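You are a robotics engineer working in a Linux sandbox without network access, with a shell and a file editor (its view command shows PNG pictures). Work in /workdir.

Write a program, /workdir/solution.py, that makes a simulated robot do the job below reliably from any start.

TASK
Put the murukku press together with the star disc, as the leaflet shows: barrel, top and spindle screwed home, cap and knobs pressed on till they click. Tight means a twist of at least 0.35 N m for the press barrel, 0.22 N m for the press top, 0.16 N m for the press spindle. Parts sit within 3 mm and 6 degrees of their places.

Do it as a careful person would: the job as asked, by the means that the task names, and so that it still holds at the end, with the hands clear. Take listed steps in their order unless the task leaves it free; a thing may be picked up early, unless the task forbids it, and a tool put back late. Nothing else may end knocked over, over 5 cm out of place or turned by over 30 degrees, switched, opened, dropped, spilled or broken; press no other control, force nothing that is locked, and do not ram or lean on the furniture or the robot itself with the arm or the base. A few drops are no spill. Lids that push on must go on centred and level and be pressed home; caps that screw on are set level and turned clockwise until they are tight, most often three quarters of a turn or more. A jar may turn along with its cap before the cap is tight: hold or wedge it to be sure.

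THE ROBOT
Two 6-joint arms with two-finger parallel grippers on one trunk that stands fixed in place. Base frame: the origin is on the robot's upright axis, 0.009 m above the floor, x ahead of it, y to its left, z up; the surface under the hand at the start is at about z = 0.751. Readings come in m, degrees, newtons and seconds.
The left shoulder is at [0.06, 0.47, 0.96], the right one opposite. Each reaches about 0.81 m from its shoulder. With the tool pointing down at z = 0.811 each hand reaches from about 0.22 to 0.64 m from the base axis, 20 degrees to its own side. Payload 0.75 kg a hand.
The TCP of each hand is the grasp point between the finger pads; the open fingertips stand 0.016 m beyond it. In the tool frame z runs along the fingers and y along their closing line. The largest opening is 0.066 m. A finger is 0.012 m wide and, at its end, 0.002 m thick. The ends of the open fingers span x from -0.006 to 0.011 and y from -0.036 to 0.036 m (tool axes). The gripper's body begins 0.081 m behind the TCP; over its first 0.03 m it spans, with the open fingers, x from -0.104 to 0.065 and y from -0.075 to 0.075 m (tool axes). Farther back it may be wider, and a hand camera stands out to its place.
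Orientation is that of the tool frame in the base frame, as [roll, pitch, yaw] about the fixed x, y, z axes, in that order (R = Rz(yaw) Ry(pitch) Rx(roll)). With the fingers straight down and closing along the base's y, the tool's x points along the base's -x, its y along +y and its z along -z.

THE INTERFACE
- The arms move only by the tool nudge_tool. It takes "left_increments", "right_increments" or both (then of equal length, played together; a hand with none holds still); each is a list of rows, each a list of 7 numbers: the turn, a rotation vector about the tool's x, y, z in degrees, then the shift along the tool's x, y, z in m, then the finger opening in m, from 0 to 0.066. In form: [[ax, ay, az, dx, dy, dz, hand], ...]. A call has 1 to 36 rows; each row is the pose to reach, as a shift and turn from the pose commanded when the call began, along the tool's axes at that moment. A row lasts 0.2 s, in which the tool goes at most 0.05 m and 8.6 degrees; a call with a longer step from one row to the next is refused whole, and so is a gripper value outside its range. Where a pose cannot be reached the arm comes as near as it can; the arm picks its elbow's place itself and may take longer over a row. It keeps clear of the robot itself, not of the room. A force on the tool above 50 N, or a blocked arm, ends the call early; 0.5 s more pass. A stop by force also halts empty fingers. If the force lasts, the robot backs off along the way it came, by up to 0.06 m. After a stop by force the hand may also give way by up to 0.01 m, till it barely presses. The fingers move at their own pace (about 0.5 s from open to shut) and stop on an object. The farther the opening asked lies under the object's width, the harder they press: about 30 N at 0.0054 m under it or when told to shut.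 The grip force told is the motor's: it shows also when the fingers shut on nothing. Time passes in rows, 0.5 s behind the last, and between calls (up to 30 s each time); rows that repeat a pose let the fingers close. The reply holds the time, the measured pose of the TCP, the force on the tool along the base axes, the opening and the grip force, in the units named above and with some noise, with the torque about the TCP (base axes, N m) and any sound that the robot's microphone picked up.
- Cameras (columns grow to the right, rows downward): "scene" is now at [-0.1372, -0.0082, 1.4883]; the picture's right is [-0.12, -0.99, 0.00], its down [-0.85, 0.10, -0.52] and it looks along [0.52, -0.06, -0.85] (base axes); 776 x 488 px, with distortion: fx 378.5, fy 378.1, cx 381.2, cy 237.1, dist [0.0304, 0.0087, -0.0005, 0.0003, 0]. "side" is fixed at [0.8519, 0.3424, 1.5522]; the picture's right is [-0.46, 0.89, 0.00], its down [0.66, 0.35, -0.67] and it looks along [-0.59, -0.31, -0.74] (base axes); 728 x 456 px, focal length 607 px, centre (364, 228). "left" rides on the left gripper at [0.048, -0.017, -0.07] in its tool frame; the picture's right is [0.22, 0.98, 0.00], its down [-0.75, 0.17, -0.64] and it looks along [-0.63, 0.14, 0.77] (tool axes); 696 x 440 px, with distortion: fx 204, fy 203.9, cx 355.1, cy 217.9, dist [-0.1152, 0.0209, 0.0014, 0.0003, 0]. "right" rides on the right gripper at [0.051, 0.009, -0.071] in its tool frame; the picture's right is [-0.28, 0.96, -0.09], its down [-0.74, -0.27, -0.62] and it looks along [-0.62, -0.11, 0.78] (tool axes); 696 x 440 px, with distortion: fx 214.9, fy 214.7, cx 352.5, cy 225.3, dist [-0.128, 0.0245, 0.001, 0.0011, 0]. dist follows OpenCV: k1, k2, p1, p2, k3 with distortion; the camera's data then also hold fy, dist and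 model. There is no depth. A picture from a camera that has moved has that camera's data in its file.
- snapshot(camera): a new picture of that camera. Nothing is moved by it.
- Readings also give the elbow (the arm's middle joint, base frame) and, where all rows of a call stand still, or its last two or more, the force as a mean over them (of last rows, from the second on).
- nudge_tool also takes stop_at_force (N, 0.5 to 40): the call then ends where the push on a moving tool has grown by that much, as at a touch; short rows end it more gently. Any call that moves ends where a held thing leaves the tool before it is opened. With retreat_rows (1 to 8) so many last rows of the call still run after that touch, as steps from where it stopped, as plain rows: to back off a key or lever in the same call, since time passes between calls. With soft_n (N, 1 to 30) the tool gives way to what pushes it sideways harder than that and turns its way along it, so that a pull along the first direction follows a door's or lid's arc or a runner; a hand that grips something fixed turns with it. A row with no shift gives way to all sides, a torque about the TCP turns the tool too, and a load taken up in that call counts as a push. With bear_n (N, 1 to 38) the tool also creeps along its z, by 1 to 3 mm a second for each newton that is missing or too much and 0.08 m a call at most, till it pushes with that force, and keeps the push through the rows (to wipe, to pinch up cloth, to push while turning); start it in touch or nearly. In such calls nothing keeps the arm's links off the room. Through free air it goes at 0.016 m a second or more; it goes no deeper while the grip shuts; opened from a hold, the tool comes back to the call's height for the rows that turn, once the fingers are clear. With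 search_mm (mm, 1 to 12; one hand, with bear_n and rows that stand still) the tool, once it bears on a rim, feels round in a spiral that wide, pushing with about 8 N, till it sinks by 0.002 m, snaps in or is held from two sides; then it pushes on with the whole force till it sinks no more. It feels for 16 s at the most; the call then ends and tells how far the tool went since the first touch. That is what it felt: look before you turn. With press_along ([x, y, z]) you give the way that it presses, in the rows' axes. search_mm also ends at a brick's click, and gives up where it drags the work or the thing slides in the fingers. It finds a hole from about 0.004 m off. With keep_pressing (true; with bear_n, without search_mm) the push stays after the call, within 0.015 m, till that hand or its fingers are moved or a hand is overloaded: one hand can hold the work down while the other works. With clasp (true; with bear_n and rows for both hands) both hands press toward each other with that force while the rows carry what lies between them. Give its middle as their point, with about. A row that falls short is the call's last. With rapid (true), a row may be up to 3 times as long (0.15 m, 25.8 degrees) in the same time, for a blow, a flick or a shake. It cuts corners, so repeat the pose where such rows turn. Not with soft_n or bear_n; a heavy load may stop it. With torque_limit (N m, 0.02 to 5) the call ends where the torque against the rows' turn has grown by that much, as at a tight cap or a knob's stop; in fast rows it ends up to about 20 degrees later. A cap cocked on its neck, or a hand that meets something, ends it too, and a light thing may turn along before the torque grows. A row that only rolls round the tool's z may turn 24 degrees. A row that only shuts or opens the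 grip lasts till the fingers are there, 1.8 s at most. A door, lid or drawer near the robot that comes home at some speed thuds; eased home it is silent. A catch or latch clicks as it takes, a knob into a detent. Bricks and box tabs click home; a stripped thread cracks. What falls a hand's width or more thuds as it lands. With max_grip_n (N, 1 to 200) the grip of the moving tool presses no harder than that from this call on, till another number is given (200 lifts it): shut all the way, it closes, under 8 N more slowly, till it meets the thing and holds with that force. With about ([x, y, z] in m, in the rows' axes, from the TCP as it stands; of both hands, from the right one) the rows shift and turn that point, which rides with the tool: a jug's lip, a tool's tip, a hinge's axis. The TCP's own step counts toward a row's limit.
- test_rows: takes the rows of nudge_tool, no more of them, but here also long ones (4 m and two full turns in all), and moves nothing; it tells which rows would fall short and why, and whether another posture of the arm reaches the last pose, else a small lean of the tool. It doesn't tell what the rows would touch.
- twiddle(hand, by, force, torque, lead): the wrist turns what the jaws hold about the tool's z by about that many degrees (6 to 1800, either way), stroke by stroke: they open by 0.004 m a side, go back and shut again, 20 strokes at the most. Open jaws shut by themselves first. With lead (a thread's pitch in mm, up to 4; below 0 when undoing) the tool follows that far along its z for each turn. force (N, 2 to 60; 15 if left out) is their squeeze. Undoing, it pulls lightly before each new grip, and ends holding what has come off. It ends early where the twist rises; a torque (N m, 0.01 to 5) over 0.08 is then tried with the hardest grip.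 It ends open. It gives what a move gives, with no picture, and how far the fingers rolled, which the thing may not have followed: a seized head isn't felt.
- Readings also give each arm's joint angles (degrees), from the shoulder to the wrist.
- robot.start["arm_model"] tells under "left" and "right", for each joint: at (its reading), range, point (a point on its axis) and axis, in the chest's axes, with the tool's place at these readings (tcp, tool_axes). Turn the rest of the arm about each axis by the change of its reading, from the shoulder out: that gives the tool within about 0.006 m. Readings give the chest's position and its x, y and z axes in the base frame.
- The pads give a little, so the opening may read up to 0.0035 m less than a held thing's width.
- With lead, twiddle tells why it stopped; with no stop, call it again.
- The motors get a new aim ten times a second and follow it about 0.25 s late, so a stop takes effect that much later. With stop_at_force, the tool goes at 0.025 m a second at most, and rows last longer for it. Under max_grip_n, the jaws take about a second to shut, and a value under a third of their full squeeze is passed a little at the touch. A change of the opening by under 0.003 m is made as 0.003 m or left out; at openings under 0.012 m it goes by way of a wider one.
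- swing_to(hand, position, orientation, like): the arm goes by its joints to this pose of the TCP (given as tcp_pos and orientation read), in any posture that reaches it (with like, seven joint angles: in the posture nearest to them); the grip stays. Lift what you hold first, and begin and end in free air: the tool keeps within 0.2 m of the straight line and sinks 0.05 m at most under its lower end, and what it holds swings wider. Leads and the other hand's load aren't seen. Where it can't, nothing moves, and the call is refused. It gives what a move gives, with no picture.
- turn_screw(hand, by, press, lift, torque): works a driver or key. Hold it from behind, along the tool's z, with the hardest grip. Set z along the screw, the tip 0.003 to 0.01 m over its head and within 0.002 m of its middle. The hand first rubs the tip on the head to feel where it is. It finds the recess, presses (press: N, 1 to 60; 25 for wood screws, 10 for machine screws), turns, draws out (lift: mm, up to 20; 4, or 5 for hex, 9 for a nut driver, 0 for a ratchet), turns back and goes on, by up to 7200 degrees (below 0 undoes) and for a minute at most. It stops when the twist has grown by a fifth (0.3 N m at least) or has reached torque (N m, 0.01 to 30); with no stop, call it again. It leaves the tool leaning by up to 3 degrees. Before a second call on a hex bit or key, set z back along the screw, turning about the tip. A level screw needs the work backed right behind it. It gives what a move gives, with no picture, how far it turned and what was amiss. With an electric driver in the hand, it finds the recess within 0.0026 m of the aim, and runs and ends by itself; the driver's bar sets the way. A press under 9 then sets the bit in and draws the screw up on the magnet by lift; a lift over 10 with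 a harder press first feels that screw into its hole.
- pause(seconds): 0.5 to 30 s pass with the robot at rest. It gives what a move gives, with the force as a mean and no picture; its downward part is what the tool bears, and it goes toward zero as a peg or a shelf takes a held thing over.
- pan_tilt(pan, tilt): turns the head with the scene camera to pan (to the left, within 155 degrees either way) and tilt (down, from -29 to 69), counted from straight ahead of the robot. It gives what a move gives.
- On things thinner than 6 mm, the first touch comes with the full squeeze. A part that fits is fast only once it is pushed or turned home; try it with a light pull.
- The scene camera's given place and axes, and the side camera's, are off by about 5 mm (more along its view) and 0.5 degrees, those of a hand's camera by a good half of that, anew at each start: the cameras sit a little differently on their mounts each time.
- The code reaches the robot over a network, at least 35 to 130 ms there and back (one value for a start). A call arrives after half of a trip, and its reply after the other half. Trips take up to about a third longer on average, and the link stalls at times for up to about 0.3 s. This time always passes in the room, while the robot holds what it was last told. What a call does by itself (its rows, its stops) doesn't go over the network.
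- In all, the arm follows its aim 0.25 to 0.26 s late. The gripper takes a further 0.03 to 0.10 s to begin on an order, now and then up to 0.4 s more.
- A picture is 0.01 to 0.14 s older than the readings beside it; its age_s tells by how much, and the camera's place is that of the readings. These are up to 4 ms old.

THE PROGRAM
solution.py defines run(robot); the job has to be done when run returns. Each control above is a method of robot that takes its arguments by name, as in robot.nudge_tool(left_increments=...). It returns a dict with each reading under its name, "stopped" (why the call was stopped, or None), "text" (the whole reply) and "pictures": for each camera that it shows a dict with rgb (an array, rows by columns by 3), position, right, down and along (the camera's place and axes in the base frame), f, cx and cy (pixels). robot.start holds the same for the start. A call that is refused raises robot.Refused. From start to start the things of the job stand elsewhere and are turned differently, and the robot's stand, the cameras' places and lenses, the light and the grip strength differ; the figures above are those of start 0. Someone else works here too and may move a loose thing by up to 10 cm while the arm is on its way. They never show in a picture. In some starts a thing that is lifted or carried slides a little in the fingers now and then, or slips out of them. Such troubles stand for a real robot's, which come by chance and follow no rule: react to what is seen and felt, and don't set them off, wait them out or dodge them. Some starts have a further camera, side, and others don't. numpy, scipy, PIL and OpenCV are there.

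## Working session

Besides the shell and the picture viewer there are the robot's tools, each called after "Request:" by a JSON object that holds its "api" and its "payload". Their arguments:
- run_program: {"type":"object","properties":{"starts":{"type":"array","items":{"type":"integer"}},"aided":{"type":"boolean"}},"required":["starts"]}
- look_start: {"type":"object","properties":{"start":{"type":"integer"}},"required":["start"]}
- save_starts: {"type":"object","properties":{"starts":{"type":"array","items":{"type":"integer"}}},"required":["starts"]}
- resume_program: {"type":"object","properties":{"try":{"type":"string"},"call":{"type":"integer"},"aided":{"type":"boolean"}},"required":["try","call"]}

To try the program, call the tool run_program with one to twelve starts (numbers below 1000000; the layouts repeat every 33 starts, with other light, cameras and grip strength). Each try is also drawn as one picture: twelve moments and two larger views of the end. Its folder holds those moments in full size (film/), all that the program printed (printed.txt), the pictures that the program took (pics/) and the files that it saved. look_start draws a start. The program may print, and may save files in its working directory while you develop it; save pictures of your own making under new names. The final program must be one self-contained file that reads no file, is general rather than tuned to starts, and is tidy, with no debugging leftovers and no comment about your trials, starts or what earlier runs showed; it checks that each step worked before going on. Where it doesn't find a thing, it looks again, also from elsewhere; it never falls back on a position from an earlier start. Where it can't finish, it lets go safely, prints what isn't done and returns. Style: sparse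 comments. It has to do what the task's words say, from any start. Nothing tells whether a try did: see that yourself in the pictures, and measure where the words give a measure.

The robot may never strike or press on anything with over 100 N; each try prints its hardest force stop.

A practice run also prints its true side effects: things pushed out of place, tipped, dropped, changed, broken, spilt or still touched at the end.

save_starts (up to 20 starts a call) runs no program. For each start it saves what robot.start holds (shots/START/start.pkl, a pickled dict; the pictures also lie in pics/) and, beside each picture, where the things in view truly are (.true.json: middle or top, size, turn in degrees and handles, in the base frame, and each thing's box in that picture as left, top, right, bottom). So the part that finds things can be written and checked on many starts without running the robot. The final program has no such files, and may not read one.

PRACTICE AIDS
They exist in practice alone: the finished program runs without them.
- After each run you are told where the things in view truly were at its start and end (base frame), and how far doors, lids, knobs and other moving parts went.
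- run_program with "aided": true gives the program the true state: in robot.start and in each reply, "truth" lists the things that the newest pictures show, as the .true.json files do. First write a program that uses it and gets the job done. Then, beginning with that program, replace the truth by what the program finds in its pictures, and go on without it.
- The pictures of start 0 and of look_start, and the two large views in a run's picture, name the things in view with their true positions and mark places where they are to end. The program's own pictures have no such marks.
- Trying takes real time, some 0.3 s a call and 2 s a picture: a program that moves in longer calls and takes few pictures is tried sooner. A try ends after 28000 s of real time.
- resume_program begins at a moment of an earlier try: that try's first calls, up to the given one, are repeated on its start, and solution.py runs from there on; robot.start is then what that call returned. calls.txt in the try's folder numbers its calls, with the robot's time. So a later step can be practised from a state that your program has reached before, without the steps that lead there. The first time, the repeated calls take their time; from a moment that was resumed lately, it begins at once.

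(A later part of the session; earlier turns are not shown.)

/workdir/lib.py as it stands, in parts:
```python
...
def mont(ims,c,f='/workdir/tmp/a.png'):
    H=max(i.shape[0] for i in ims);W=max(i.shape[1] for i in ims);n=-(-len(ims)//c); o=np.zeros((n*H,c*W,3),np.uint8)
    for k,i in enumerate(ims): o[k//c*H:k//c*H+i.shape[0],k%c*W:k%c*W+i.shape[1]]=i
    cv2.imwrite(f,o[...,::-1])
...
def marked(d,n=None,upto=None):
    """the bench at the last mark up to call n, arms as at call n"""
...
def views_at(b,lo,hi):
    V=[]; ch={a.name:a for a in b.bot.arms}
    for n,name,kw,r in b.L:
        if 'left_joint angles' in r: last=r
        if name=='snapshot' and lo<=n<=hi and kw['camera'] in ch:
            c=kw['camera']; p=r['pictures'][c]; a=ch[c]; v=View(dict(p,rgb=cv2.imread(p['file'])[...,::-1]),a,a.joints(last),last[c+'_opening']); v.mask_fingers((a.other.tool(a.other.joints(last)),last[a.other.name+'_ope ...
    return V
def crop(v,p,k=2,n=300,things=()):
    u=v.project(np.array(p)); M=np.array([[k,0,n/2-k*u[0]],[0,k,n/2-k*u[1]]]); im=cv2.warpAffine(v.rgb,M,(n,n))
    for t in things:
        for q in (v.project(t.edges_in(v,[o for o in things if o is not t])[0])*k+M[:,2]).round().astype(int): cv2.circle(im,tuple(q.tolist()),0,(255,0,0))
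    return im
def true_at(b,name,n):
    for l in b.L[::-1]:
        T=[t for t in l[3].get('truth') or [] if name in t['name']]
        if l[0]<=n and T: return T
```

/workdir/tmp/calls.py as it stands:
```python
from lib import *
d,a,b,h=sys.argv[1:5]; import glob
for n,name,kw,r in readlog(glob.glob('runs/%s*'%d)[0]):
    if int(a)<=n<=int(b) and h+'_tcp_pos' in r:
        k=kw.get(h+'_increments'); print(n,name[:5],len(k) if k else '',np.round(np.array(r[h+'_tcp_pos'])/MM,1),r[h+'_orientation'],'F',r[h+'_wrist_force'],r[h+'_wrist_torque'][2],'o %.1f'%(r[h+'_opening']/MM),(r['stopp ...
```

```bash
cd /workdir && cat src/40_arm.py src/45_bench.py src/50_survey.py
```

```text
# ---------------------------------------------------------------- moving

class Arm(Chain):
    """Drives one arm in joint space, allowing for the joints' friction and softness."""
    SAG = np.array([0, 3.47, 1.78, 9.4, 5.0, 0]) * DEG
    FRICTION, RUB = np.array([0.145, 0.415, 0.39, 0.06, 0.157, 0.13]) * DEG, np.array([0, 0.52, 0, 0.35, 0.4, 0])
    STIFFNESS = np.array([43, 200, 227, 10.4, 37, 10.4])

    def __init__(self, bot, name):
        super().__init__(bot.robot.start, name)
        self.bot = bot
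        self.q = self.joints(bot.reply)
        self.asked, self.load, self.hold, self.plans = WIDE, None, None, []
        self.halted()
        self.eye = View(bot.reply['pictures'][name], self, self.q, WIDE).relative(self.at)
        self.parked = self.solve(pose([0.3, 0.5 * self.side, 1.08], DOWN))

    @property
    def at(self):
        return self.tool(self.q)

    @property
    def opening(self):
        return self.bot.reply[self.name + '_opening']

    @property
    def holding(self):
        return self.asked == 0 and self.opening > 3 * MM

    @property
    def force(self):
        return np.array(self.bot.reply.get(self.name + '_mean force', self.bot.reply[self.name + '_wrist_force']))

    def twist(self, centre):
        """The torque on the tool about the upright through a point."""
        return (self.bot.reply[self.name + '_wrist_torque'] + np.cross(pos(self.at) - centre, self.force))[2]

    @property
    def other(self):
        return self.bot.arms[self.side > 0]

    def balls(self, q, opening, load=None):
        """The centres and radii of balls that make up the hand, its load and the forearm, in each posture."""
        balls = hand_balls(opening)
        if load:
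            balls = np.vstack([balls, np.pad(load.skin(), ((0, 0), (0, 1)))])
        elbow, wrist, _ = self.links(q)
        forearm = wrist[:, None] + np.linspace(0, 1, 7)[:, None] * (elbow - wrist)[:, None]
        return np.concatenate([apply(self.tool(q), balls[:, :3]), forearm], 1), np.r_[balls[:, 3], [0.05] * 7]

    def send(self, aims, **options):
        """Plays joint aims as rows, with more rows between those that lie too far apart. Tells if they were stopped."""
        rows, last = [], self.aim
        for aim in aims:
            step = step_between(self.nominal(last), self.nominal(aim))
            count = int(max(norm(step[:3]) / 0.046, norm(step[3:]) / (8 * DEG))) + 1
            rows += list(np.linspace(last, aim, count + 1)[1:])
            last = aim
        for first in range(0, len(rows), 36):
            part = np.array(rows[first:first + 36])
            steps = inverse(self.nominal(self.aim)) @ self.nominal(part)
            table = np.c_[turn_of(rot(steps)) / DEG, pos(steps), np.full(len(part), self.asked)]
            self.aim = part[-1]
            reply = self.bot.call('nudge_tool', **{self.name + '_increments': table.tolist()}, **options)
            if reply['stopped']:
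                return self.halted()
        return False

    def halted(self):
        self.aim, self.unsure = self.relaxed(), True
        return True

    def relaxed(self):
        """The aim that just holds the arm where it is."""
        self.bias, self.going = np.zeros((2, 6)), np.zeros(6)
        return self.aims_for(self.q[None])[0]

    def anchor(self):
        """A swing on the spot makes the aim known again after a stop."""
        if self.unsure:
            self.swing(self.q)

    def bending(self, q, wrench):
        """How far the aims have to lie beyond the joints for the tool to exert this force and torque."""
        return self.jacobian(q).T @ wrench / self.STIFFNESS

    def aims_for(self, path):
        """The aims lead the joints by their sag under the weight of the arm and its load, and by their friction."""
        elbow, wrist, tool = self.links(path[:, None] + np.vstack([np.zeros(6), 1e-5 * np.eye(6)]))
        heights = np.array([0.29 * elbow + 0.467 * wrist + 0.243 * pos(tool), pos(tool)])[..., 2]
        own, carried = (heights[..., 1:] - heights[..., :1]) / 1e-5
        sags = self.SAG * own + WEIGHTS.get(self.load and self.load.kind, 0) / self.STIFFNESS * carried
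        aims = []
        for q, last, sag in zip(path, [self.q, *path], sags):
            self.going = np.clip(self.going + (q - last) / (0.02 * DEG), -1, 1)
            aims.append(q + sag + self.bias[0] + self.going * (self.FRICTION + self.RUB * abs(sag) + self.bias[1]))
        return aims

    def follow(self, path, rest=2, push=0, **options):
        """Goes along a path, bearing down on the way if asked to. Tells if it was stopped."""
        aims = self.aims_for(np.array(path))
        pushing = [aim + self.bending(q, np.r_[-push * Z, 0, 0, 0]) for aim, q in zip(aims, path)]
        return self.send(pushing + rest * aims[-1:], **options)

    def swing(self, goal):
        """Goes straight in joint space."""
        self.bias = np.zeros((2, 6))
        aim = self.aims_for(goal[None])[0]
        t = self.nominal(aim)
        try:
            reply = self.bot.call('swing_to', hand=self.name, position=pos(t).tolist(),
                                  orientation=Rotation.from_matrix(rot(t)).as_euler('xyz', degrees=True).tolist(),
                                  like=np.insert(aim * self.signs / DEG, 2, 0).tolist())
        except Trouble:
            return self.follow(np.linspace(self.q, goal, int(abs(goal - self.q).max() / (4 * DEG)) + 2)[1:])
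        self.aim, self.unsure = aim, False
        return bool(reply['stopped']) and self.halted()

    def line_to(self, target, pace=0.01):
        start = self.at
        step = step_between(start, target)
        count = int(max(norm(step[:3]) / pace, norm(step[3:]) / (6 * DEG))) + 1
        return self.solve(np.array([nudged(start, step * k / count) for k in range(1, count + 1)]), self.q[4])

    def track(self, path, rest):
        """Follows a path and learns from the miss at its end."""
        if self.follow(path, rest):
            raise Trouble(self.bot.reply['stopped'])
        self.bias = np.clip(self.bias + (path[-1] - self.q) * [np.full(6, 0.3), 0.2 * self.going], -0.6 * DEG, 0.6 * DEG)

    def move(self, target, pace=0.01):
        self.track(self.line_to(target, pace), 2)

    def creep(self, target, point, across=0.3 * MM, up=0.8 * MM):
        """Takes a point of the tool (given at the target) nearer, by the joints that can do it most finely.
        Tells if it is there already."""
        weigh = np.block([[np.eye(3), -skew(point - pos(target))], [np.zeros((3, 3)), np.eye(3)]])
        weigh /= np.array([across, across, up, 0.7 * DEG, 0.7 * DEG, 1.5 * DEG])[:, None]
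        miss = weigh @ step_between(self.at, target)
        if max(norm(miss[:2]), abs(miss[2]), norm(miss[3:])) < 1.4:
            return True
        effect, choices = weigh @ self.jacobian(self.q), grid(*[[0, 1]] * 6)[1:]
        moves = np.linalg.pinv(effect * choices[:, None]) @ miss
        scatter = choices * (0.025 * DEG + 0.1 * abs(np.sign(moves) - self.going) * self.FRICTION)
        left = norm(moves @ effect.T - miss) ** 2 + norm(scatter * norm(effect.T)) ** 2
        self.track([self.q + moves[np.argmin(left)]], 1)
        return False

    def settle(self, target, point, tries, **limits):
        return any(self.creep(target, point, **limits) for _ in range(tries))

    def grip(self, opening, force=200):
        self.asked = float(np.clip(opening, 0, WIDE))
        self.send([self.aim] * 2, max_grip_n=force)
        return self.opening

    def look(self):
        if not self.bot.still:
            self.bot.call('pause', seconds=0.5)
        picture = self.bot.call('snapshot', camera=self.name)['pictures'][self.name]
        view = View(picture, self, self.q, self.opening)
        view.mask_fingers((self.other.at, self.other.opening))
        return view


class Bot:
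    def __init__(self, robot):
        self.robot, self.reply, self.still, self.heard = robot, robot.start, True, ''
        self.arms = [Arm(self, 'left'), Arm(self, 'right')]

    def call(self, control, **arguments):
        try:
            reply = getattr(self.robot, control)(**arguments)
        except self.robot.Refused as refusal:
            raise Trouble(str(refusal)) from refusal
        self.heard += str(reply.get('heard', ''))
        if 'left_joint angles' in reply:
            self.reply, self.still = reply, control != 'swing_to'
            for arm in self.arms:
                arm.q = arm.joints(reply)
        return reply

    def look(self):
        return View(self.call('snapshot', camera='scene')['pictures']['scene'])


# ---------------------------------------------------------------- room to move

CLUTTER = 0.12
STEPS = ['disc', 'barrel', 'piston', 'top', 'spindle', 'handle', 'cap', 'knob', 'knob']


class Bench:
    """The table and what stands on it."""

    def __init__(self, bot):
        self.bot = bot
        self.level, self.scale, self.card, self.front = ROUGH_TABLE, 1.0, None, None
        self.press, self.placed, self.loose, self.boards = [], [], [], []
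        self.unseen, self.lost, self.doubts = CLUTTER, False, []

    @property
    def solids(self):
        return self.press + self.placed + self.loose

    @property
    def middle(self):
        """A frame amid the work, square to the leaflet."""
        return pose([*pos(self.card)[:2], self.level], about(2, heading_of(-axis_of(self.card)))) @ pose([-0.085, -0.12, 0])

    def part(self, kind):
        return next(thing for thing in self.press if thing.kind == kind)

    def distance(self, points, skip=()):
        """The press's loose parts may be brushed aside and the stand's legs have gaps, so these count as less solid."""
        on_card = (points - pos(self.card)) @ rot(self.card)
        card = np.max([abs(on_card[..., 0]) - CARD_WIDTH / 2, on_card[..., 2],
                       points[..., 2] - pos(self.card)[2] - CARD_HEIGHT * np.cos(CARD_LEAN)], 0)
        trunk = np.maximum(points[..., 0] - 0.19, points[..., 2] - 0.845)
        least = np.min([points[..., 2] - self.level - self.unseen, card - 2 * MM, trunk], 0)
        hull = [Slab(t.at, [130, 130, 225]) if self.unseen else Thing('legs', t.at, t.scale) for t in self.press[:1]]
        for thing in self.solids + self.boards + hull:
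            if thing not in skip:
                near = ((points - thing.middle) ** 2).sum(-1) < (thing.extent + 0.05) ** 2
                gap = thing.distance(points[near])
                if thing in self.loose and thing.kind in STEPS:
                    gap = np.maximum(gap, 1.7 * MM + 0.15 * gap)
                elif thing in hull and not self.unseen:
                    gap = np.maximum(gap, 1.7 * MM)
                least[near] = np.minimum(least[near], gap)
        return least

    def astray(self, points):
        """How far points lie outside the part of the table whose things are known."""
        known = [t.skin() for t in self.solids] + [apply(b.at, grid([-1, 1], [-1, 1], [0]) * b.half) for b in self.boards]
        hull = ConvexHull(np.vstack(known + [grid([-0.3, 0.25], [-0.6, 0.6], [0])])[:, :2]).equations
        return (points[..., :2] @ hull[:, :2].T + hull[:, 2]).max(-1)

    def gaps(self, arm, q, opening, load=None, skip=()):
        """The distances of the hand's, the forearm's and a load's points from everything else."""
        points, radii = arm.balls(q, opening, load)
        least = self.distance(points, skip)
        others, sizes = arm.other.balls(np.vstack([arm.other.q, *arm.other.plans]), WIDE)
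        for size in (0, 0.017, 0.03, 0.05):
            tree = cKDTree(others[:, abs(sizes - size) < 0.004].reshape(-1, 3))
            least = np.minimum(least, tree.query(points, distance_upper_bound=0.13)[0] - size - 0.008)
        low = points[..., 2] - radii < self.level + CLUTTER + 0.01
        least -= radii
        if low.any() and not self.unseen:
            unknown = 0.04 - self.astray(points[low]) - np.broadcast_to(radii, low.shape)[low]
            least[low] = np.minimum(least[low], np.maximum(unknown, 3 * MM))
        return least

    def cost(self, arm, tools, opening, rises, thing=None, skip=(), wrist=None):
        """How awkward it is to come straight down to each tool pose at a thing; infinite where that can't be done."""
        wrist, total = arm.solve(tools, wrist)[:, 4], np.zeros(len(tools))
        for rise in rises:
            slack = arm.slack(arm.solve(shifted(tools, rise * Z), wrist))
            total = np.maximum(total, np.where(slack < 0, np.inf, 1.5 * np.exp(-abs(slack) / (8 * DEG))))
        for rise in rises:
            left = np.isfinite(total)
            q = arm.solve(shifted(tools[left], rise * Z), wrist[left])
            gaps = self.gaps(arm, q, opening, skip=(thing, *skip))
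            if thing:
                points, radii = arm.balls(q, opening)
                gaps = np.minimum(gaps, 2 * (thing.distance(points) - radii))
            crowding = 0.05 * np.exp(-abs(gaps) / (4 * MM)) + np.exp(-abs(gaps) / (0.6 * MM))
            total[left] += np.where(gaps.min(1) < 0.5 * MM, np.inf, crowding.sum(1))
        return total

    def route(self, arm, goal, load=None, leeway=0.012):
        """Joint waypoints to the goal that keep clear of everything."""
        ends = np.array([arm.q, goal])
        room, tips = self.gaps(arm, ends, arm.opening, load).min(1), pos(arm.tool(ends))

        def spare(a, b):
            path = a + (b - a) * np.sin(np.linspace(0, np.pi / 2, int(abs(b - a).max() / (2 * DEG)) + 12))[:, None] ** 2
            wanted = (room + 0.2 * norm(pos(arm.tool(path))[:, None] - tips)).min(1) - MM
            return min((self.gaps(arm, path, arm.opening, load).min(1) - np.minimum(wanted, 0.022)).min(), 0)

        def exits(q):
            t, found = arm.tool(q), [(0, 0, q)]
            inward = unit((arm.shoulder - pos(t)) * [1, 1, 0])
            steps = [rise * Z for rise in (0.06, 0.13, 0.22, 0.3)]
            steps += [far * way + rise * Z for way in (-axis_of(t), arm.side * Y, -X, inward)
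                      for far, rise in ((0.07, 0.01), (0.14, 0.03), (0.1, 0.12))]
            for step in steps:
                vias = arm.solve(shifted(t, step + np.linspace(0, 0.2, 11)[:, None] * inward), q[4])
                for via in vias[vias[:, 2] > arm.crook + 16 * DEG][:1]:
                    via = via if arm.slack(via) > 0 and abs(via - q).max() < 1.5 else np.r_[via[:3], q[3:]]
                    found.append((norm(step), spare(q, via), via))
            return found

        best, way = spare(*ends), []
        if best < 0:
            for first, last in sorted(product(*map(exits, ends)), key=lambda pair: pair[0][0] + pair[1][0]):
                if min(first[1], last[1]) > best + 0.5 * MM:
                    least = min(first[1], last[1], spare(first[2], last[2]))
                    if least > best:
                        best, way = least, [via for far, _, via in (first, last) if far]
        note('   route', best / MM) if best < -2 * MM and leeway > 0.01 else 0
        if best < -leeway:
            raise Trouble('there is no free way for the arm')
        return way + [goal]

    def go(self, arm, goal, load=None, **options):
        for via in self.route(arm, goal, load, **options):
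            if arm.swing(via):
                raise Trouble(self.bot.reply['stopped'])

    def park(self, arm):
        arm.plans = []
        if abs(arm.q - arm.parked).max() > 5 * DEG:
            self.go(arm, arm.parked, leeway=0.03)


# ---------------------------------------------------------------- looking round

def look_for_card(bot):
    for pan, tilt in ((0, 47), (15, 40), (-15, 40), (0, 55)):
        bot.call('pan_tilt', pan=pan, tilt=tilt)
        bot.call('pause', seconds=0.5)
        view = bot.look()
        card, contrast = find_card(view)
        if contrast > 12:
            return view, card
    raise Trouble('the leaflet is not to be seen')


def steepness(eye, points):
    """The weight of a view for mapping these points from above."""
    return np.clip(unit(eye - points)[..., 2] - 0.62, 0, 1)


def viewpoints(bench, arm, spots, count, heights, marks=None):
    """Varied postures from which the hand's camera covers these spots of the table, and shows the marks."""
    chance, tries = np.random.default_rng(), 90 * count
    p = chance.choice(spots, tries) + chance.uniform([-0.06, -0.06, heights[0]], [0.06, 0.06, heights[1]], (tries, 3))
    yaw, lean, roll = chance.uniform([-100, -38, -28], [100, 28, 28], (tries, 3)).T * DEG
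    q = arm.solve(pose(p, about(2, heading_of(p - arm.shoulder)) @ about(1, -lean) @ about(0, roll) @ about(2, yaw) @ DOWN), 1)
    q = q[arm.slack(q) > 3 * DEG]
    q = q[bench.gaps(arm, q, WIDE).min(1) > 0.025]
    tools = arm.tool(q)
    cover = arm.eye.shows(apply(inverse(tools), spots)) * steepness(pos(tools @ arm.eye.pose)[:, None], spots)
    bonus = 1 if marks is None else 0.3 + np.sqrt(arm.eye.shows(apply(inverse(tools), marks)).mean(1))
    chosen = []
    for lot in np.array_split(np.arange(len(q)), count)[:len(q)]:
        gain = bonus * (cover / (0.15 + cover[chosen].sum(0)) ** 1.5).sum(1)
        chosen.append(lot[gain[lot].argmax()])
    return q[sorted(chosen, key=lambda k: -arm.side * q[k, 0])]


def sweep(bench, arm, postures):
    views = []
    for q in postures:
        bench.go(arm, q)
        views.append(arm.look())
    bench.park(arm)
    return views


def look_round(bench, count):
    views = []
    marks = apply(bench.card, grid(np.linspace(-0.18, 0.18, 6), np.linspace(0.03, 0.27, 4), [0]))
    for arm in bench.bot.arms:
        spots = apply(bench.middle, grid(np.arange(-0.13, 0.22, 0.03), arm.side * np.arange(-0.04, 0.5, 0.03), [0]))
        spots = spots[(spots - pos(bench.card)) @ axis_of(bench.card) > -0.03 if arm.side > 0 else slice(None)]
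        views += sweep(bench, arm, viewpoints(bench, arm, spots, count, (0.16, 0.22), marks))
    return views
```

```bash
cd /workdir && ./show 039_start13 'watch\|down\|   press\|settled\|likeliest\|twist\|load\|stroke' | tail -60 | cut -c1-200
```

```text
 at [-1. -0.2 -0.1]
 grip -0.455
 INSPECT 268 0.399 0.379 0 0.643 T [ 1 0 64] y-31 t0 S [ 445 -118] y-128
MARK piston 271 clock 392 real 634 cpu 53 mem 324
==== top
 grasp 0.817 right (27 26 4) 40 False
 at [-0.3 -0.3 -0.2]
 grip 0.549
 INSPECT 314 0.433 4.65 1.48e-06 0.499 T [ 0 0 111] y130 t0 S [ 445 -118] y-128
 TIGHT 0.466 T [ 0 0 106] y-71 t0 S [ 443 -118] y-140
 INSPECT 375 0.324 -0.641 0 0.487 T [ 0 0 106] y-71 t0 S [ 443 -118] y-140
MARK top 379 clock 572 real 975 cpu 64 mem 324
==== spindle
 grasp 1.42 right (55 22 4) 70 False
 at [-0.1 0.1 -0.3]
 grip -0.12
 INSPECT 424 0.459 18.1 0 0.405 T [ 0 0 156] y-138 t0 S [ 443 -118] y-140
 TIGHT 0.332 T [ 0 0 139] y26 t0 S [ 443 -119] y-140
 INSPECT 483 0.843 0.264 0.967 0.506 T [ 0 0 139] y26 t0 S [ 443 -119] y-140
MARK spindle 487 clock 777 real 1379 cpu 74 mem 324
==== handle
 grasp 1.41 right (7.5 21.8 3) 10 False
FOUND True 567
 grasp 1.28 right (7.5 21.8 3) 10 False
 at [0.6 0.2 0.3]
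 grip 0.677
 INSPECT 605 0.439 -0.117 0.266 0.482 T [ 0 0 172] y86 t0 S [ 443 -119] y-140
MARK handle 609 clock 937 real 1608 cpu 115 mem 324
==== cap
 grasp 0.938 right (7 17.6 3) 20 False
 at [ 0.2 0.9 -0.5]
 grip 0.204
TROUBLE 809 it does not go in T [ 6 8 180] y94 t1 S [500 -42] y-105
 grasp 0.615 right (7 17.6 3) 20 False
 grasp 0.676 right (7 17.6 3) 20 False
 at [ 0.4 -0.6 -0.3]
 grip 0.00403
TROUBLE 841 it is held so that it cannot be put in place T [-111 -11 13] y114 t1 S [499 -44] y-105
 grasp 1.09 right (7 17.6 3) 20 False
 at [ 0.2 -0.5 -0.6]
 grip 0.00403
TROUBLE 1041 it does not go in T [ 10 2 179] y146 t3 S [546 7] y-141
 grasp 0.656 right (7 17.6 3) 20 False
 grasp 0.708 right (7 17.6 3) 20 False
 at [ 0.5 -0.5 -0.4]
 grip 0.00403
TROUBLE 1072 it is held so that it cannot be put in place T [-74 -73 14] y110 t0 S [545 7] y-141
 grasp 1.14 right (7 17.6 3) 20 False
 at [ 0.3 -0.1 -0.5]
 grip 0.00403
TROUBLE 1093 it is held so that it cannot be put in place T [-80 -74 13] y110 t0 S [545 7] y-141
 grasp 1.14 right (7 17.6 3) 20 False
 at [-0.1 0.5 -0.5]
 grip 0.00403
TROUBLE 1113 it is held so that it cannot be put in place T [-83 -76 13] y111 t0 S [545 7] y-141
 grasp 1.14 right (7 17.6 3) 20 False
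 at [0.8 0.4 0.6]
 grip 0.00403
TROUBLE 1134 it is held so that it cannot be put in place T [-83 -74 13] y110 t0 S [545 7] y-141
 say('====', kind); Fitting(bench, kind).carry_out(); mark(bench, kind) File "solution.py", line 2098, in carry_out raise Trouble(f'the {self.kind} could not be fitted') <run_path>.Trouble: the cap co
```

```bash
cd /workdir && ./show 039_start13 'zzzz' | awk '/==== cap/{f=1} f' | head -50 | cut -c1-170; cat tmp/tr.py; ./py tmp/tr.py 039_start13 609 810 stand | head -30
```

```text
==== cap
 grasp 0.938 right (7 17.6 3) 20 False
 likeliest 0 0.67 0.67 0.654 [ 0.6 -0.2 -0.7]
 likeliest 0 0.732 0.732 0.737 [ 0.1 -0.3 -0.5]
 at [ 0.2 0.9 -0.5]
 grip 0.204
 watch left 0.13 22 -120 15 0.00295 1
 press 0.331 0.331 2 [0.2 0.4] [0.9 1.3]
 likeliest 1 0.471 0.556 0.219 [ 0.5 -0.7 -1.2]
 load 631 [ 0.1 -2.7 24.7] 9.65 T [ 1 -2 210] y72 t0 S [ 443 -119] y-140
 watch left 0.13 22 -90 15 0.000857 1
 press 0.323 0.323 2 [ 0.1 -0.2] [0.7 0.6]
 likeliest 0 0.63 0.63 0.358 [ 0.1 0.3 -0.3]
 load 640 [ 0. -0.3 23.9] 0.182 T [ 1 0 208] y96 t9 S [ 443 -119] y-140
 press 0.312 0.312 2 [ 0.1 -0. ] [0.8 0.3]
 likeliest 0 0.568 0.568 0.577 [-0.3 0.6 -0.5]
 load 643 [-0.4 -1. 6.3] 0.155 T [ 1 -1 191] y96 t9 S [ 443 -119] y-140
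 settled True [-0.3 -0.1 4. ]
 down [-0.2 0.7 3.2] 3.9
 down [0.3 0.7 3. ] 1.7
 down [ 0.5 -0.4 2.5] 1
 down [-0.3 0.1 0.6] 1.7
 down [-0.1 0.2 0.6] 3.4
 down [-0.1 0.2 0.6] 3.6
 press 0.302 0.302 2 [ 0.1 -0.1] [1. 0.3]
 likeliest 0 0.464 0.464 0.46 [ 0.2 -0.4 0. ]
 load 655 [0.1 0. 0.5] 1.06 T [ 1 0 185] y95 t11 S [ 443 -119] y-140
 press 0.319 0.321 2 [ 0. -0.1] [0.7 0.1]
 likeliest 0 0.595 0.595 0.592 [ 0. -0.6 0.1]
 load 658 [-0.2 0.8 8.2] 0.0696 T [ 1 1 192] y95 t10 S [ 443 -119] y-140
 settled True [-0.2 -0.2 3. ]
 down [-0.5 0.7 1.2] 2
 down [-0.6 0.5 0.2] 2.4
 down [-0.2 0. -0.2] 3.2
 down [-0.3 -0.5 -1. ] 1.5
 down [-0.3 -0.1 -3.4] 2.8
 down [-0.6 0.2 -4. ] 3.7
 down [-0.2 -0.1 -4.6] 5.1
 down [ 0.4 -0. -5. ] 8.2
 down [ 0.4 -0. -5. ] 8.3
 press 0.323 0.326 2 [0.4 0.6] [0.7 0.2]
 likeliest 0 0.579 0.579 0.589 [ 4.2 1.6 -6.7]
 load 678 [-3.1 -7.1 -1.3] 0.863 T [ 1 0 179] y90 t10 S [ 443 -119] y-140
 press 0.172 0.224 4 [3. 0.2] [1. 0.6]
 likeliest 0 0.487 0.487 0.496 [ 3.1 0.4 -2.8]
 load 681 [ -4.6 -10.2 1.7] 0.883 T [ 3 0 180] y89 t8 S [ 444 -118] y-140
 settled True [ 1.2 -0.1 1.8]
 down [1.1 0.1 1.9] -0.8
 down [1.2 0.1 1.4] -0.4
 down [ 1.2 -0. 0.6] 1.5
from lib import *
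import glob
d,a,b=sys.argv[1],int(sys.argv[2]),int(sys.argv[3]); names=sys.argv[4:]; last={}
for n,name,kw,r in readlog(glob.glob('runs/%s*'%d)[0]):
    if not a<=n<=b: continue
    for t in r.get('truth') or []:
        if not names or any(t['name'].endswith(x) for x in names):
            c=np.array(t['centre'])/MM; L=last.setdefault(t['name'],[])
            if all(norm(c-o)>1.5 for o in L[-(4 if 'knob' in t['name'] else 1):]):
                if L or names: print(n,name[:5],kw.get('hand') or list(kw)[0][:5],t['name'],c,'y',t['yaw'],'t',t['tilt'])
                L.append(c)
609 pause secon press stand [ 443. -119.  792.] y -140.0 t 0
679 nudge right press stand [ 444. -118.  793.] y -140.0 t 1
682 nudge right press stand [ 448. -117.  794.] y -138.0 t 3
683 nudge right press stand [ 452. -115.  793.] y -135.0 t 1
684 nudge right press stand [ 453. -112.  792.] y -134.0 t 0
686 nudge right press stand [ 453. -110.  793.] y -135.0 t 1
687 nudge right press stand [ 453. -108.  792.] y -135.0 t 0
697 nudge right press stand [ 454. -104.  793.] y -135.0 t 1
700 nudge right press stand [457. -99. 796.] y -134.0 t 3
701 nudge right press stand [459. -96. 795.] y -134.0 t 2
702 nudge right press stand [460. -93. 793.] y -133.0 t 1
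703 nudge right press stand [461. -87. 792.] y -133.0 t 0
724 nudge right press stand [465. -86. 793.] y -131.0 t 2
727 nudge right press stand [475. -78. 793.] y -125.0 t 1
728 nudge right press stand [476. -76. 793.] y -125.0 t 1
743 nudge right press stand [478. -73. 794.] y -124.0 t 3
746 nudge right press stand [481. -70. 797.] y -123.0 t 6
748 nudge right press stand [482. -69. 798.] y -123.0 t 6
749 nudge right press stand [481. -70. 797.] y -123.0 t 6
764 nudge right press stand [483. -67. 796.] y -121.0 t 5
765 nudge right press stand [483. -64. 795.] y -120.0 t 4
766 nudge right press stand [484. -63. 794.] y -120.0 t 3
773 nudge right press stand [487. -61. 794.] y -118.0 t 3
776 nudge right press stand [490. -58. 796.] y -116.0 t 5
777 nudge right press stand [492. -55. 795.] y -114.0 t 3
778 nudge right press stand [491. -54. 794.] y -113.0 t 2
788 nudge right press stand [495. -50. 794.] y -111.0 t 3
791 nudge right press stand [498. -47. 795.] y -108.0 t 4
792 nudge right press stand [500. -43. 794.] y -106.0 t 3
```

```bash
cd /workdir && ./py tmp/calls.py 039_start13 656 684 right | cut -c1-170; cat tmp/pics.py; sed -n 1,200p lib.py | head -80
```

```text
656 nudge 4 [ 444.2 -122.6  997.6] [177.9, 30.8, -98.9] F [-7.1, -5.5, -3.1] -0.06 o 16.5  
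659 nudge 2 [ 444.4 -122.8  992.8] [177.7, 30.3, -98.8] F [-5.6, -4.2, -0.3] -0.05 o 16.5  
660 nudge 2 [ 444.4 -122.8  992.8] [177.7, 30.3, -98.8] F [-5.6, -3.1, -0.7] 0.01 o 16.5  
661 nudge 2 [ 445.2 -122.9  990.5] [178.0, 29.7, -98.3] F [-11.0, -7.5, -3.7] -0.1 o 16.5  
662 nudge 2 [ 444.8 -122.6  993. ] [177.7, 29.5, -99.0] F [4.1, 2.6, -0.9] 0.08 o 16.5  
663 nudge 2 [ 444.8 -122.3  994.8] [178.3, 30.4, -99.5] F [10.5, 7.2, 2.2] 0.13 o 16.5  
664 nudge 2 [ 444.7 -122.5  993.4] [178.2, 30.4, -99.7] F [11.0, 7.4, 1.6] 0.17 o 16.5  
665 nudge 2 [ 444.6 -123.   992.3] [178.6, 30.6, -99.5] F [11.1, 6.6, 2.1] 0.04 o 16.5  
666 nudge 2 [ 444.5 -123.   992.4] [178.6, 30.6, -99.5] F [11.1, 6.5, 1.7] 0.03 o 16.5  
667 nudge 2 [ 444.  -123.6  992.4] [178.6, 30.6, -99.7] F [11.9, 7.7, 1.0] 0.13 o 16.5  
668 nudge 2 [ 443.8 -122.8  990.6] [178.2, 30.9, -100.5] F [11.2, 7.2, 2.0] 0.17 o 16.5  
669 nudge 2 [ 443.7 -123.   989.6] [177.9, 30.9, -101.3] F [10.5, 6.6, 2.4] 0.16 o 16.5  
670 nudge 2 [ 444.1 -123.5  989.1] [178.1, 31.0, -101.4] F [9.5, 5.8, 3.2] 0.12 o 16.5  
671 nudge 2 [ 444.  -124.1  988.3] [177.8, 31.1, -102.2] F [9.4, 5.2, 1.5] 0.16 o 16.5  
672 nudge 2 [ 443.9 -123.7  985.9] [178.0, 31.2, -102.4] F [9.3, 5.1, 2.8] 0.17 o 16.5  
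673 nudge 2 [ 443.7 -123.6  985.3] [177.7, 31.7, -103.0] F [7.8, 5.6, 3.7] 0.16 o 16.5  
674 nudge 2 [ 443.8 -123.7  984.7] [178.3, 31.3, -104.0] F [6.3, 3.8, 5.1] 0.13 o 16.5  
675 nudge 2 [ 444.4 -123.7  984.3] [178.4, 31.5, -104.3] F [-6.5, -4.8, 8.2] -0.06 o 16.5  
676 nudge 2 [ 444.4 -123.7  984.3] [178.3, 31.5, -104.5] F [-5.1, -4.2, 8.3] -0.02 o 16.5  
679 nudge 4 [ 447.4 -122.5  986.3] [177.3, 30.0, -105.0] F [-12.9, -12.3, -3.8] -0.11 o 16.5  
682 nudge 2 [ 455.4 -118.   987.5] [177.8, 30.2, -105.2] F [-12.9, -13.8, -1.1] -0.12 o 16.5  
683 nudge 2 [ 455.1 -117.5  986.6] [177.9, 30.1, -104.8] F [-9.6, -11.8, -0.6] 0.01 o 16.5  
684 nudge 2 [ 454.1 -116.   985.7] [177.9, 30.1, -104.4] F [-10.9, -14.9, -0.9] 0.1 o 16.5  
from lib import *
import glob
L=readlog(sorted(glob.glob('runs/%s*'%sys.argv[1]))[0]); f=float(sys.argv[2]); ims=[]
for n in sys.argv[3:]:
    for l in L:
        if l[0]==int(n):
            for p in l[3]['pictures'].values(): ims.append(cv2.resize(cv2.imread(p['file'])[...,::-1],None,fx=f,fy=f,interpolation=cv2.INTER_AREA))
mont(ims,min(len(ims),2 if f>.55 else 3))
import glob as _g, pickle, time, sys, os
for _f in sorted(_g.glob('/workdir/src/[0-9]*.py')): exec(compile(open(_f).read(), _f, 'exec'))
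np.set_printoptions(precision=2,suppress=True,linewidth=200)
from tmp.tab import load as truth_of
def readlog(dir):
    L=[]; f=open(dir+'/log.pkl','rb')
    while True:
        try: L.append(pickle.load(f))
        except EOFError: break
    files={c:sorted(_g.glob(f'{dir}/pics/*_{c}.png'),key=lambda x:int(os.path.basename(x).split('_')[0])) for c in('left','right','scene','side')}
    for l in L:
        for c,p in l[3]['pictures'].items(): p['file']=files[c].pop(0) if files[c] else None
    return L
def logviews(L,ch):
    V=[]
    for n,name,kw,r in L:
        if 'left_joint angles' in r: last=r
        for c,p in r['pictures'].items():
            if name=='start': continue
            k=ch.get(c); v=View(dict(p,rgb=cv2.imread(p['file'])[...,::-1]),k,k and k.joints(last),k and last[c+'_opening']); v.n=n; v.truth=r.get('truth'); v.file=p['file']; V.append(v)
    return V
def mont(ims,c,f='/workdir/tmp/a.png'):
    H=max(i.shape[0] for i in ims);W=max(i.shape[1] for i in ims);n=-(-len(ims)//c); o=np.zeros((n*H,c*W,3),np.uint8)
    for k,i in enumerate(ims): o[k//c*H:k//c*H+i.shape[0],k%c*W:k%c*W+i.shape[1]]=i
    cv2.imwrite(f,o[...,::-1])
def surveyed(dir):
    """calibrated survey views, cached"""
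    L=readlog(dir); st=L[0][3]; ch={n:Chain(st,n) for n in('left','right')}
    V=logviews(L,ch); V=V[:29]; f=dir+'/cal.pkl'
    if not os.path.exists(f):
        card=find_card(V[0])[0]; r=calibrate(V,list(ch.values()),card); pickle.dump((card,r,[v.pose for v in V],{n:c.errors for n,c in ch.items()}),open(f,'wb'))
    card,r,P,E=pickle.load(open(f,'rb'))
    for v,p in zip(V,P): v.pose=p
    for n in ch: ch[n].errors=E[n]
    for v in V[1:]: v.mask_fingers()
    return V,ch,card_through(r[0],card),r
NAMES={'press stand':'stand','star disc':'disc','pinhole disc':'disc','ribbon disc':'disc','press piston':'piston','cross handle':'handle','press barrel':'barrel','press top':'top','press spindle':'spindle','spindle cap':'cap','wooden knob':'knob','disc board':'tray','spindle board':'board'}
def trues(st):
    o={}
    for t in truth_of(st):
        if t['name'] in NAMES: o.setdefault(NAMES[t['name']],[]).append(t)
    return o
NOTES=[]
def note(*a): NOTES.append(a)
def draw(im,proj,things,eye,col=(255,0,0),sp=.001):
    for t in things:
        for u in proj(t.edges(eye(t),sp)[0]).round().astype(int):
            if 0<=u[1]<im.shape[0] and 0<=u[0]<im.shape[1]: im[u[1],u[0]]=col
class FR:
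    Refused=KeyError; n=0
    def __init__(s,st): s.start=st
def marked(d,n=None,upto=None):
    """the bench at the last mark up to call n, arms as at call n"""
    L=readlog('runs/'+d); st=dict(L[0][3]); n=n or L[-1][0]
    for c,p in st['pictures'].items(): p['rgb']=cv2.imread(p['file'])[...,::-1]
    m=max(k for k in (int(f.split('_')[-1][:-4]) for f in _g.glob('runs/%s/mark_*.pkl'%d)) if k<=n); S=pickle.load(open('runs/%s/mark_%d.pkl'%(d,m),'rb'))
    b=Bench(Bot(FR(st))); b.level,b.scale,b.card,b.front=S[2:6]; b.unseen=0; b.L=L
    b.press,b.loose=[[Thing(*t) for t in l] for l in S[6:8]]; b.boards=[Slab(*x) for x in S[8]]
    b.bot.reply=dict([l[3] for l in L if l[0]<=n and 'left_joint angles' in l[3]][-1])
    for a,e in zip(b.bot.arms,S[9]):
        vars(a.eye).update(e.pop('eye')); vars(a).update(e); a.q=a.joints(b.bot.reply)
        def sw(g,a=a): a.q=g
        a.swing=sw; a.grip=lambda o,a=a:b.bot.reply.__setitem__(a.name+'_opening',o)
    return b
def views_at(b,lo,hi):
    V=[]; ch={a.name:a for a in b.bot.arms}
    for n,name,kw,r in b.L:
        if 'left_joint angles' in r: last=r
        if name=='snapshot' and lo<=n<=hi and kw['camera'] in ch:
            c=kw['camera']; p=r['pictures'][c]; a=ch[c]; v=View(dict(p,rgb=cv2.imread(p['file'])[...,::-1]),a,a.joints(last),last[c+'_opening']); v.mask_fingers((a.other.tool(a.other.joints(last)),last[a.other.name+'_opening'])); v.n=n; v.truth=r.get('truth'); V.append(v)
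    return V
def crop(v,p,k=2,n=300,things=()):
    u=v.project(np.array(p)); M=np.array([[k,0,n/2-k*u[0]],[0,k,n/2-k*u[1]]]); im=cv2.warpAffine(v.rgb,M,(n,n))
    for t in things:
        for q in (v.project(t.edges_in(v,[o for o in things if o is not t])[0])*k+M[:,2]).round().astype(int): cv2.circle(im,tuple(q.tolist()),0,(255,0,0))
    return im
def true_at(b,name,n):
    for l in b.L[::-1]:
        T=[t for t in l[3].get('truth') or [] if name in t['name']]
        if l[0]<=n and T: return T
```

```bash
cd /workdir && cat src/25_shapes.py src/26_parts.py | head -250; cat > tmp/c13.py <<'E'
from lib import *
b=marked('039_start13',609)
ims=[]
for lo,hi in ((630,631),(639,640),(677,678),(680,681)):
    for v in views_at(b,lo,hi):
        c=true_at(b,'spindle cap',v.n)[0]['centre']
        ims.append(crop(v,c,4,260,b.press))
mont(ims,4)
E
./py tmp/c13.py
```

```text
# ---------------------------------------------------------------- shapes

class Lathe:
    """A profile (radius, height; mm, anticlockwise) turned about z, drawn out along x by stretch and set at x."""
    CELL, BORDER = 0.25 * MM, 30 * MM

    def __init__(self, profile, stretch=0, x=0):
        self.profile, self.stretch, self.x = np.array(profile, float) * MM, stretch * MM, x * MM

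    @cached_property
    def field(self):
        size = ((self.profile.max(0) + [self.BORDER, 2 * self.BORDER]) / self.CELL).astype(int)
        solid = np.zeros(size[::-1], np.uint8)
        cv2.fillPoly(solid, [np.int32((self.profile + [0, self.BORDER]) / self.CELL * 16)], 1, shift=4)
        outside, inside = ndimage.distance_transform_edt(1 - solid), ndimage.distance_transform_edt(solid)
        return np.float32((outside - inside + solid) * self.CELL)

    def distance(self, p):
        r = np.hypot(np.maximum(abs(p[..., 0] - self.x) - self.stretch, 0), p[..., 1])
        cell = np.stack([r, p[..., 2] + self.BORDER], -1) / self.CELL
        within = np.clip(cell, 0, np.array(self.field.shape[::-1]) - 1.01)
        return sample(self.field, within) + norm(cell - within) * self.CELL

    def edges(self, eye, spacing):
        """Points and tangents of the creases and outlines that face the eye, and the profile index of each."""
        eye = eye - self.x * X
        ahead = np.roll(self.profile, -1, 0) - self.profile
        normal = unit(ahead[:, ::-1] * [1, -1])
        earlier = np.roll(normal, 1, 0)
        radius = self.profile[:, 0]
        counts = np.ceil((2 * np.pi * radius + 4 * self.stretch) / spacing * (radius > 0)).astype(int)
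        k = np.repeat(np.arange(len(radius)), counts)
        r, share = radius[k], np.concatenate([(np.arange(n) + 0.5) / n for n in counts if n])
        half, run = np.where(share < 0.5, 1, -1), share % 0.5 * (2 * np.pi * r + 4 * self.stretch)
        angle = np.minimum(run / r, np.pi)
        out = half[:, None] * np.c_[np.sin(angle), -np.cos(angle), 0 * r]
        points = r[:, None] * out + np.c_[half * (self.stretch - run + angle * r), 0 * r, self.profile[k, 1]]
        sight = unit(eye - points)
        sight = np.c_[(sight * out).sum(1), sight[:, 2]]
        a, b = (sight * normal[k]).sum(1), (sight * earlier[k]).sum(1)
        convex = (earlier[:, 0] * normal[:, 1] > earlier[:, 1] * normal[:, 0])[k]
        sharp = ((normal * earlier).sum(1) < 0.65)[k]
        keep = (a * b < 0) & convex | (a > 0) & (b > 0) & sharp
        found = [(points[keep], np.cross(Z, out[keep]), k[keep].astype(float))]

        counts = np.round(norm(ahead) / spacing * (radius > 0)).astype(int)
        k = np.repeat(np.arange(len(radius)), counts)
        share = np.concatenate([(np.arange(n) + 0.5) / max(n, 1) for n in counts])
        r, z = (self.profile[k] + share[:, None] * ahead[k]).T
        with np.errstate(all='ignore'):
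            swing = np.arccos((r + (z - eye[2]) * normal[k, 1] / normal[k, 0]) / norm(eye[:2]))
        keep = np.isfinite(swing) & (normal[k, 0] > 0)
        for side in (1, -1):
            angle = np.arctan2(eye[1], eye[0]) + side * swing[keep]
            out = np.c_[np.cos(angle), np.sin(angle), 0 * angle]
            points = r[keep, None] * out + np.c_[np.sign(out[:, 0]) * self.stretch, 0 * angle, z[keep]]
            found.append((points, unit(ahead[k[keep], :1] * out + ahead[k[keep], 1:] * Z), (k + share)[keep]))
        points, tangents, index = (np.concatenate(column) for column in zip(*found))
        return points + self.x * X, tangents, index


class Slab:
    """A board, by the pose of its underside and its sides in mm."""

    def __init__(self, at, sides):
        self.at, self.half = at, np.array(sides) * MM / 2
        self.middle, self.extent = apply(at, self.half * Z), norm(self.half)

    def distance(self, points):
        beyond = abs((points - self.middle) @ rot(self.at)) - self.half
        return norm(np.maximum(beyond, 0)) + np.minimum(beyond.max(-1), 0)


class Thing:
    """A part where it is believed to be."""

    def __init__(self, kind, at, scale=1.0):
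        self.kind, self.at, self.scale = kind, at, scale
        self.lathes = SHAPES[kind]

    def moved(self, at):
        return Thing(self.kind, at, self.scale)

    @property
    def height(self):
        return self.scale * max(lathe.profile[:, 1].max() for lathe in self.lathes)

    @property
    def radius(self):
        return self.scale * max(lathe.profile[:, 0].max() + lathe.stretch for lathe in self.lathes)

    @property
    def extent(self):
        return np.hypot(self.radius, self.height / 2)

    @property
    def middle(self):
        return apply(self.at, self.height / 2 * Z)

    @property
    def tilt(self):
        return np.arccos(np.clip(axis_of(self.at)[2], -1, 1))

    def point(self, z, x=0):
        """A point of the part, given in mm of its drawing."""
        return apply(self.at, np.array([x, 0, z]) * MM * self.scale)

    def distance(self, points):
        local = (points - pos(self.at)) @ rot(self.at) / self.scale
        return self.scale * np.min([lathe.distance(local) for lathe in self.lathes], 0)

    def hides(self, points, eye):
        way = unit(eye - points)
        nearest = ((self.middle - points) * way).sum(1)
        test = (norm(points + nearest[:, None] * way - self.middle) < self.extent) & (nearest > -self.extent)
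        if not test.any():
            return test
        first = np.maximum(nearest[test] - self.extent, 0.8 * MM)[:, None]
        lengths = first + (nearest[test, None] + self.extent - first) * np.linspace(0, 1, 36) ** 1.4
        hidden = np.zeros(len(points), bool)
        hidden[test] = (self.distance(points[test, None] + lengths[..., None] * way[test, None]) < -0.25 * MM).any(1)
        return hidden

    def edges(self, eye, spacing, others=()):
        """The edge points and tangents that are seen from the eye."""
        local_eye = (eye - pos(self.at)) @ rot(self.at) / self.scale
        found = [lathe.edges(local_eye, max(spacing, self.extent / 30)) for lathe in self.lathes]
        points = apply(self.at, self.scale * np.vstack([f[0] for f in found]))
        tangents = np.vstack([f[1] for f in found]) @ rot(self.at).T
        for thing in (self, *others):
            seen = ~thing.hides(points, eye)
            points, tangents = points[seen], tangents[seen]
        return points, tangents

    def edges_in(self, view, others=()):
        points, tangents = self.edges(pos(view.pose), 2 * view.scale_at(self.middle), others)
        seen = view.shows(points)
        return points[seen], tangents[seen]

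    def stripes_in(self, view):
        """Points and tangents along the ridges of the spindle's thread."""
        facing = heading_of(apply(inverse(self.at), pos(view.pose)))
        angle, height = grid(facing + np.array([-0.55, 0, 0.55]), np.arange(3, 47, 1.7) * MM).T
        points = apply(self.at, self.scale * (5.5 * MM * about(2, angle)[..., 0] + height[:, None] * Z))
        seen = view.shows(points) & (self.kind == 'spindle')
        return points[seen], (about(2, angle[seen])[..., 1] + 0.15 * Z) @ rot(self.at).T

    def skin(self):
        """Points on the surface."""
        rings = [about(2, np.arange(12) * 30 * DEG)[:, None] @ np.insert(lathe.profile, 1, 0, 1)[..., None]
                 for lathe in self.lathes]
        points = [ring.reshape(-1, 3) + (lathe.x + lathe.stretch * np.sign(ring.reshape(-1, 3))) * X
                  for ring, lathe in zip(rings, self.lathes)]
        return apply(self.at, self.scale * np.vstack(points))

    def flipped(self):
        return self.moved(self.at @ pose(self.height * Z, about(0, np.pi)))

    def agreement(self, views, others=(), moves=None, blur=0):
        """How well the views' edges bear the thing out, from 0 to 1; or that after each of some small moves a view."""
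        matches, count = np.zeros(moves[0].shape[:-2] if moves else ()), 10
        for view, move in zip(views, moves or [np.eye(4)] * len(views)):
            edges = self.edges_in(view, others)
            for (points, tangents), weight in ((edges, 1), (self.stripes_in(view), len(edges[0]) / 160)):
                matches += weight * view.edge_match(points, tangents, move, blur) if len(points) else 0
            count += len(edges[0])
        return matches / count

    def fitted(self, *arguments, **options):
        return fit_together([self], *arguments, **options)[0]


def group_agreement(things, views, others, *arguments):
    return np.mean([t.agreement(views, [o for o in (*things, *others) if o is not t], *arguments) for t in things], 0)


def scan(things, views, shift, tilt, others):
    """Tries many moves with shifts and tilts about so large. Returns the best one's score and the things after it.

    Two cameras' lines of sight never quite meet, so the gap between them is sought as well."""
    chance, steps, middle = np.random.default_rng(), np.zeros((1, 7)), things[-1].middle
    gaps = np.outer([0.5, -0.5], unit(np.cross(pos(views[0].pose) - middle, pos(views[-1].pose) - middle)))
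    spread = np.r_[shift * np.ones(3), tilt * np.ones(3), 0.8 * MM]
    count = 25 * np.count_nonzero(spread) ** 2
    for share, blur in ((1, 2.5), (0.5, 2), (0.3, 1.4), (0.18, 1), (0.1, 0.6)):
        steps = np.vstack([steps, chance.choice(steps, count) + share * spread * chance.normal(size=(count, 7))])
        moves = pose(middle + steps[:, :3], turn(steps[:, 3:6])) @ pose(-middle)
        scores = group_agreement(things, views, others, [shifted(moves, steps[:, 6:] * gap) for gap in gaps], blur)
        order = np.argsort(0.002 * norm(steps / (spread + 1e-9)) ** 2 - scores)
        steps = steps[order[:20]]
    views = [view.relative(pose(steps[0, 6] * gap)) for view, gap in zip(views, gaps)]
    things = fit_together([t.moved(moves[order[0]] @ t.at) for t in things], views, shift, tilt / 3, (2, 1.3, 1), others)
    return group_agreement(things, views, others), things


def fit_together(things, views, shift, tilt=0, reaches=(3, 1.5, 1), others=(), growth=0):
    """The things, moved as one onto their edges in the views; shift, tilt and growth tell how far they may be off."""
    middle = things[-1].middle

    def placed(x):
        r = turn(x[3:6])
        return [Thing(t.kind, pose(middle + x[:3] + (1 + x[6]) * r @ (pos(t.at) - middle), r @ rot(t.at)),
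                      t.scale * (1 + x[6])) for t in things]

    def edges(x):
        group = placed(x)
        for view in views:
            found = [t.edges_in(view, [o for o in (*group, *others) if o is not t]) for t in group]
            points, tangents = (np.vstack(column) for column in zip(*found))
            local = (points - middle - x[:3]) @ turn(x[3:6]) / (1 + x[6])
            yield view, lambda y, local=local: middle + y[:3] + (1 + y[6]) * local @ turn(y[3:6]).T, tangents

    spread = np.r_[shift * np.ones(3), tilt * np.ones(3), growth] + 1e-6
    return placed(fit_edges(edges, np.zeros(7), spread, reaches)[0])


PIN = 53.1
SHAPES = {
    'stand': [Lathe([(0, 0), (70, 0), (74.8, 3), (74.8, 11), (71.5, 14.2), (0, 14.2)]),
              Lathe([(18.3, 59.3), (33.8, 59.3), (33.8, 76), (25.5, 76), (25.5, 64.6), (18.3, 64.6)])],
    'disc': [Lathe([(0, 0), (23.5, 0), (23.9, 2.5), (0, 2.5)])],
    'barrel': [Lathe([(22, 0), (24.5, 0), (24.5, 11.6), (27.8, 11.6), (27.8, 17), (25, 17), (25, 75), (22, 75)])],
    'piston': [Lathe([(0, 0), (20, 0), (21.2, 1), (21.2, 8.3), (7, 8.3), (7, 57.3), (10, 57.3), (10, 72.2), (0, 72.2)])],
    'top': [Lathe([(25.7, 0), (28.8, 0), (28.8, 14.5), (26.9, 16), (13, 16), (13, 31.3), (12.1, 32), (6.1, 32),
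                   (6.1, 12.3), (25.7, 12.3)])],
    'spindle': [Lathe([(0, 0), (4, 0), (5.4, 1.5), (5.4, 49.2), (11, 49.2), (11, 61), (5.4, 61), (5.4, 72.7),
                       (3.2, 72.7), (3.2, 79.7), (2, 81), (0, 81)])],
    'handle': [Lathe([(5.4, 0), (10.9, 0), (10.9, 12), (5.4, 12)]),
               Lathe([(0, 0.6), (6.8, 0.6), (6.8, 8), (0, 8)], stretch=54),
               *(Lathe([(0, 8), (3.4, 8), (3.4, 23), (2.6, 24), (0, 24)], x=x) for x in (PIN, -PIN))],
    'cap': [Lathe([(4, 0), (8.8, 0), (8.8, 9), (6.1, 11.8), (0, 11.8), (0, 9), (4, 9)])],
    'knob': [Lathe([(4.3, 0), (8.5, 0), (8.8, 6.3), (11, 15.5), (11.4, 21.2), (11, 26.2), (7.8, 30.8), (0, 30.8),
                    (0, 17), (4.3, 17)])],
    'legs': [Lathe([(0, 14), (65, 14), (60, 45), (50, 63), (34, 72), (34, 60), (0, 60)])],
    'holder': [Lathe([(6.7, 0), (14.8, 0), (14.8, 30), (6.7, 30)])],
    'bottle cap': [Lathe([(0, 0), (18.5, 0), (18.5, 51), (0, 51)])],
}
SHAPES['spare disc'] = SHAPES['disc']
WEIGHTS = {'disc': 0.3, 'barrel': 2.2, 'piston': 0.9, 'top': 1.7, 'spindle': 0.7, 'handle': 0.5}
```

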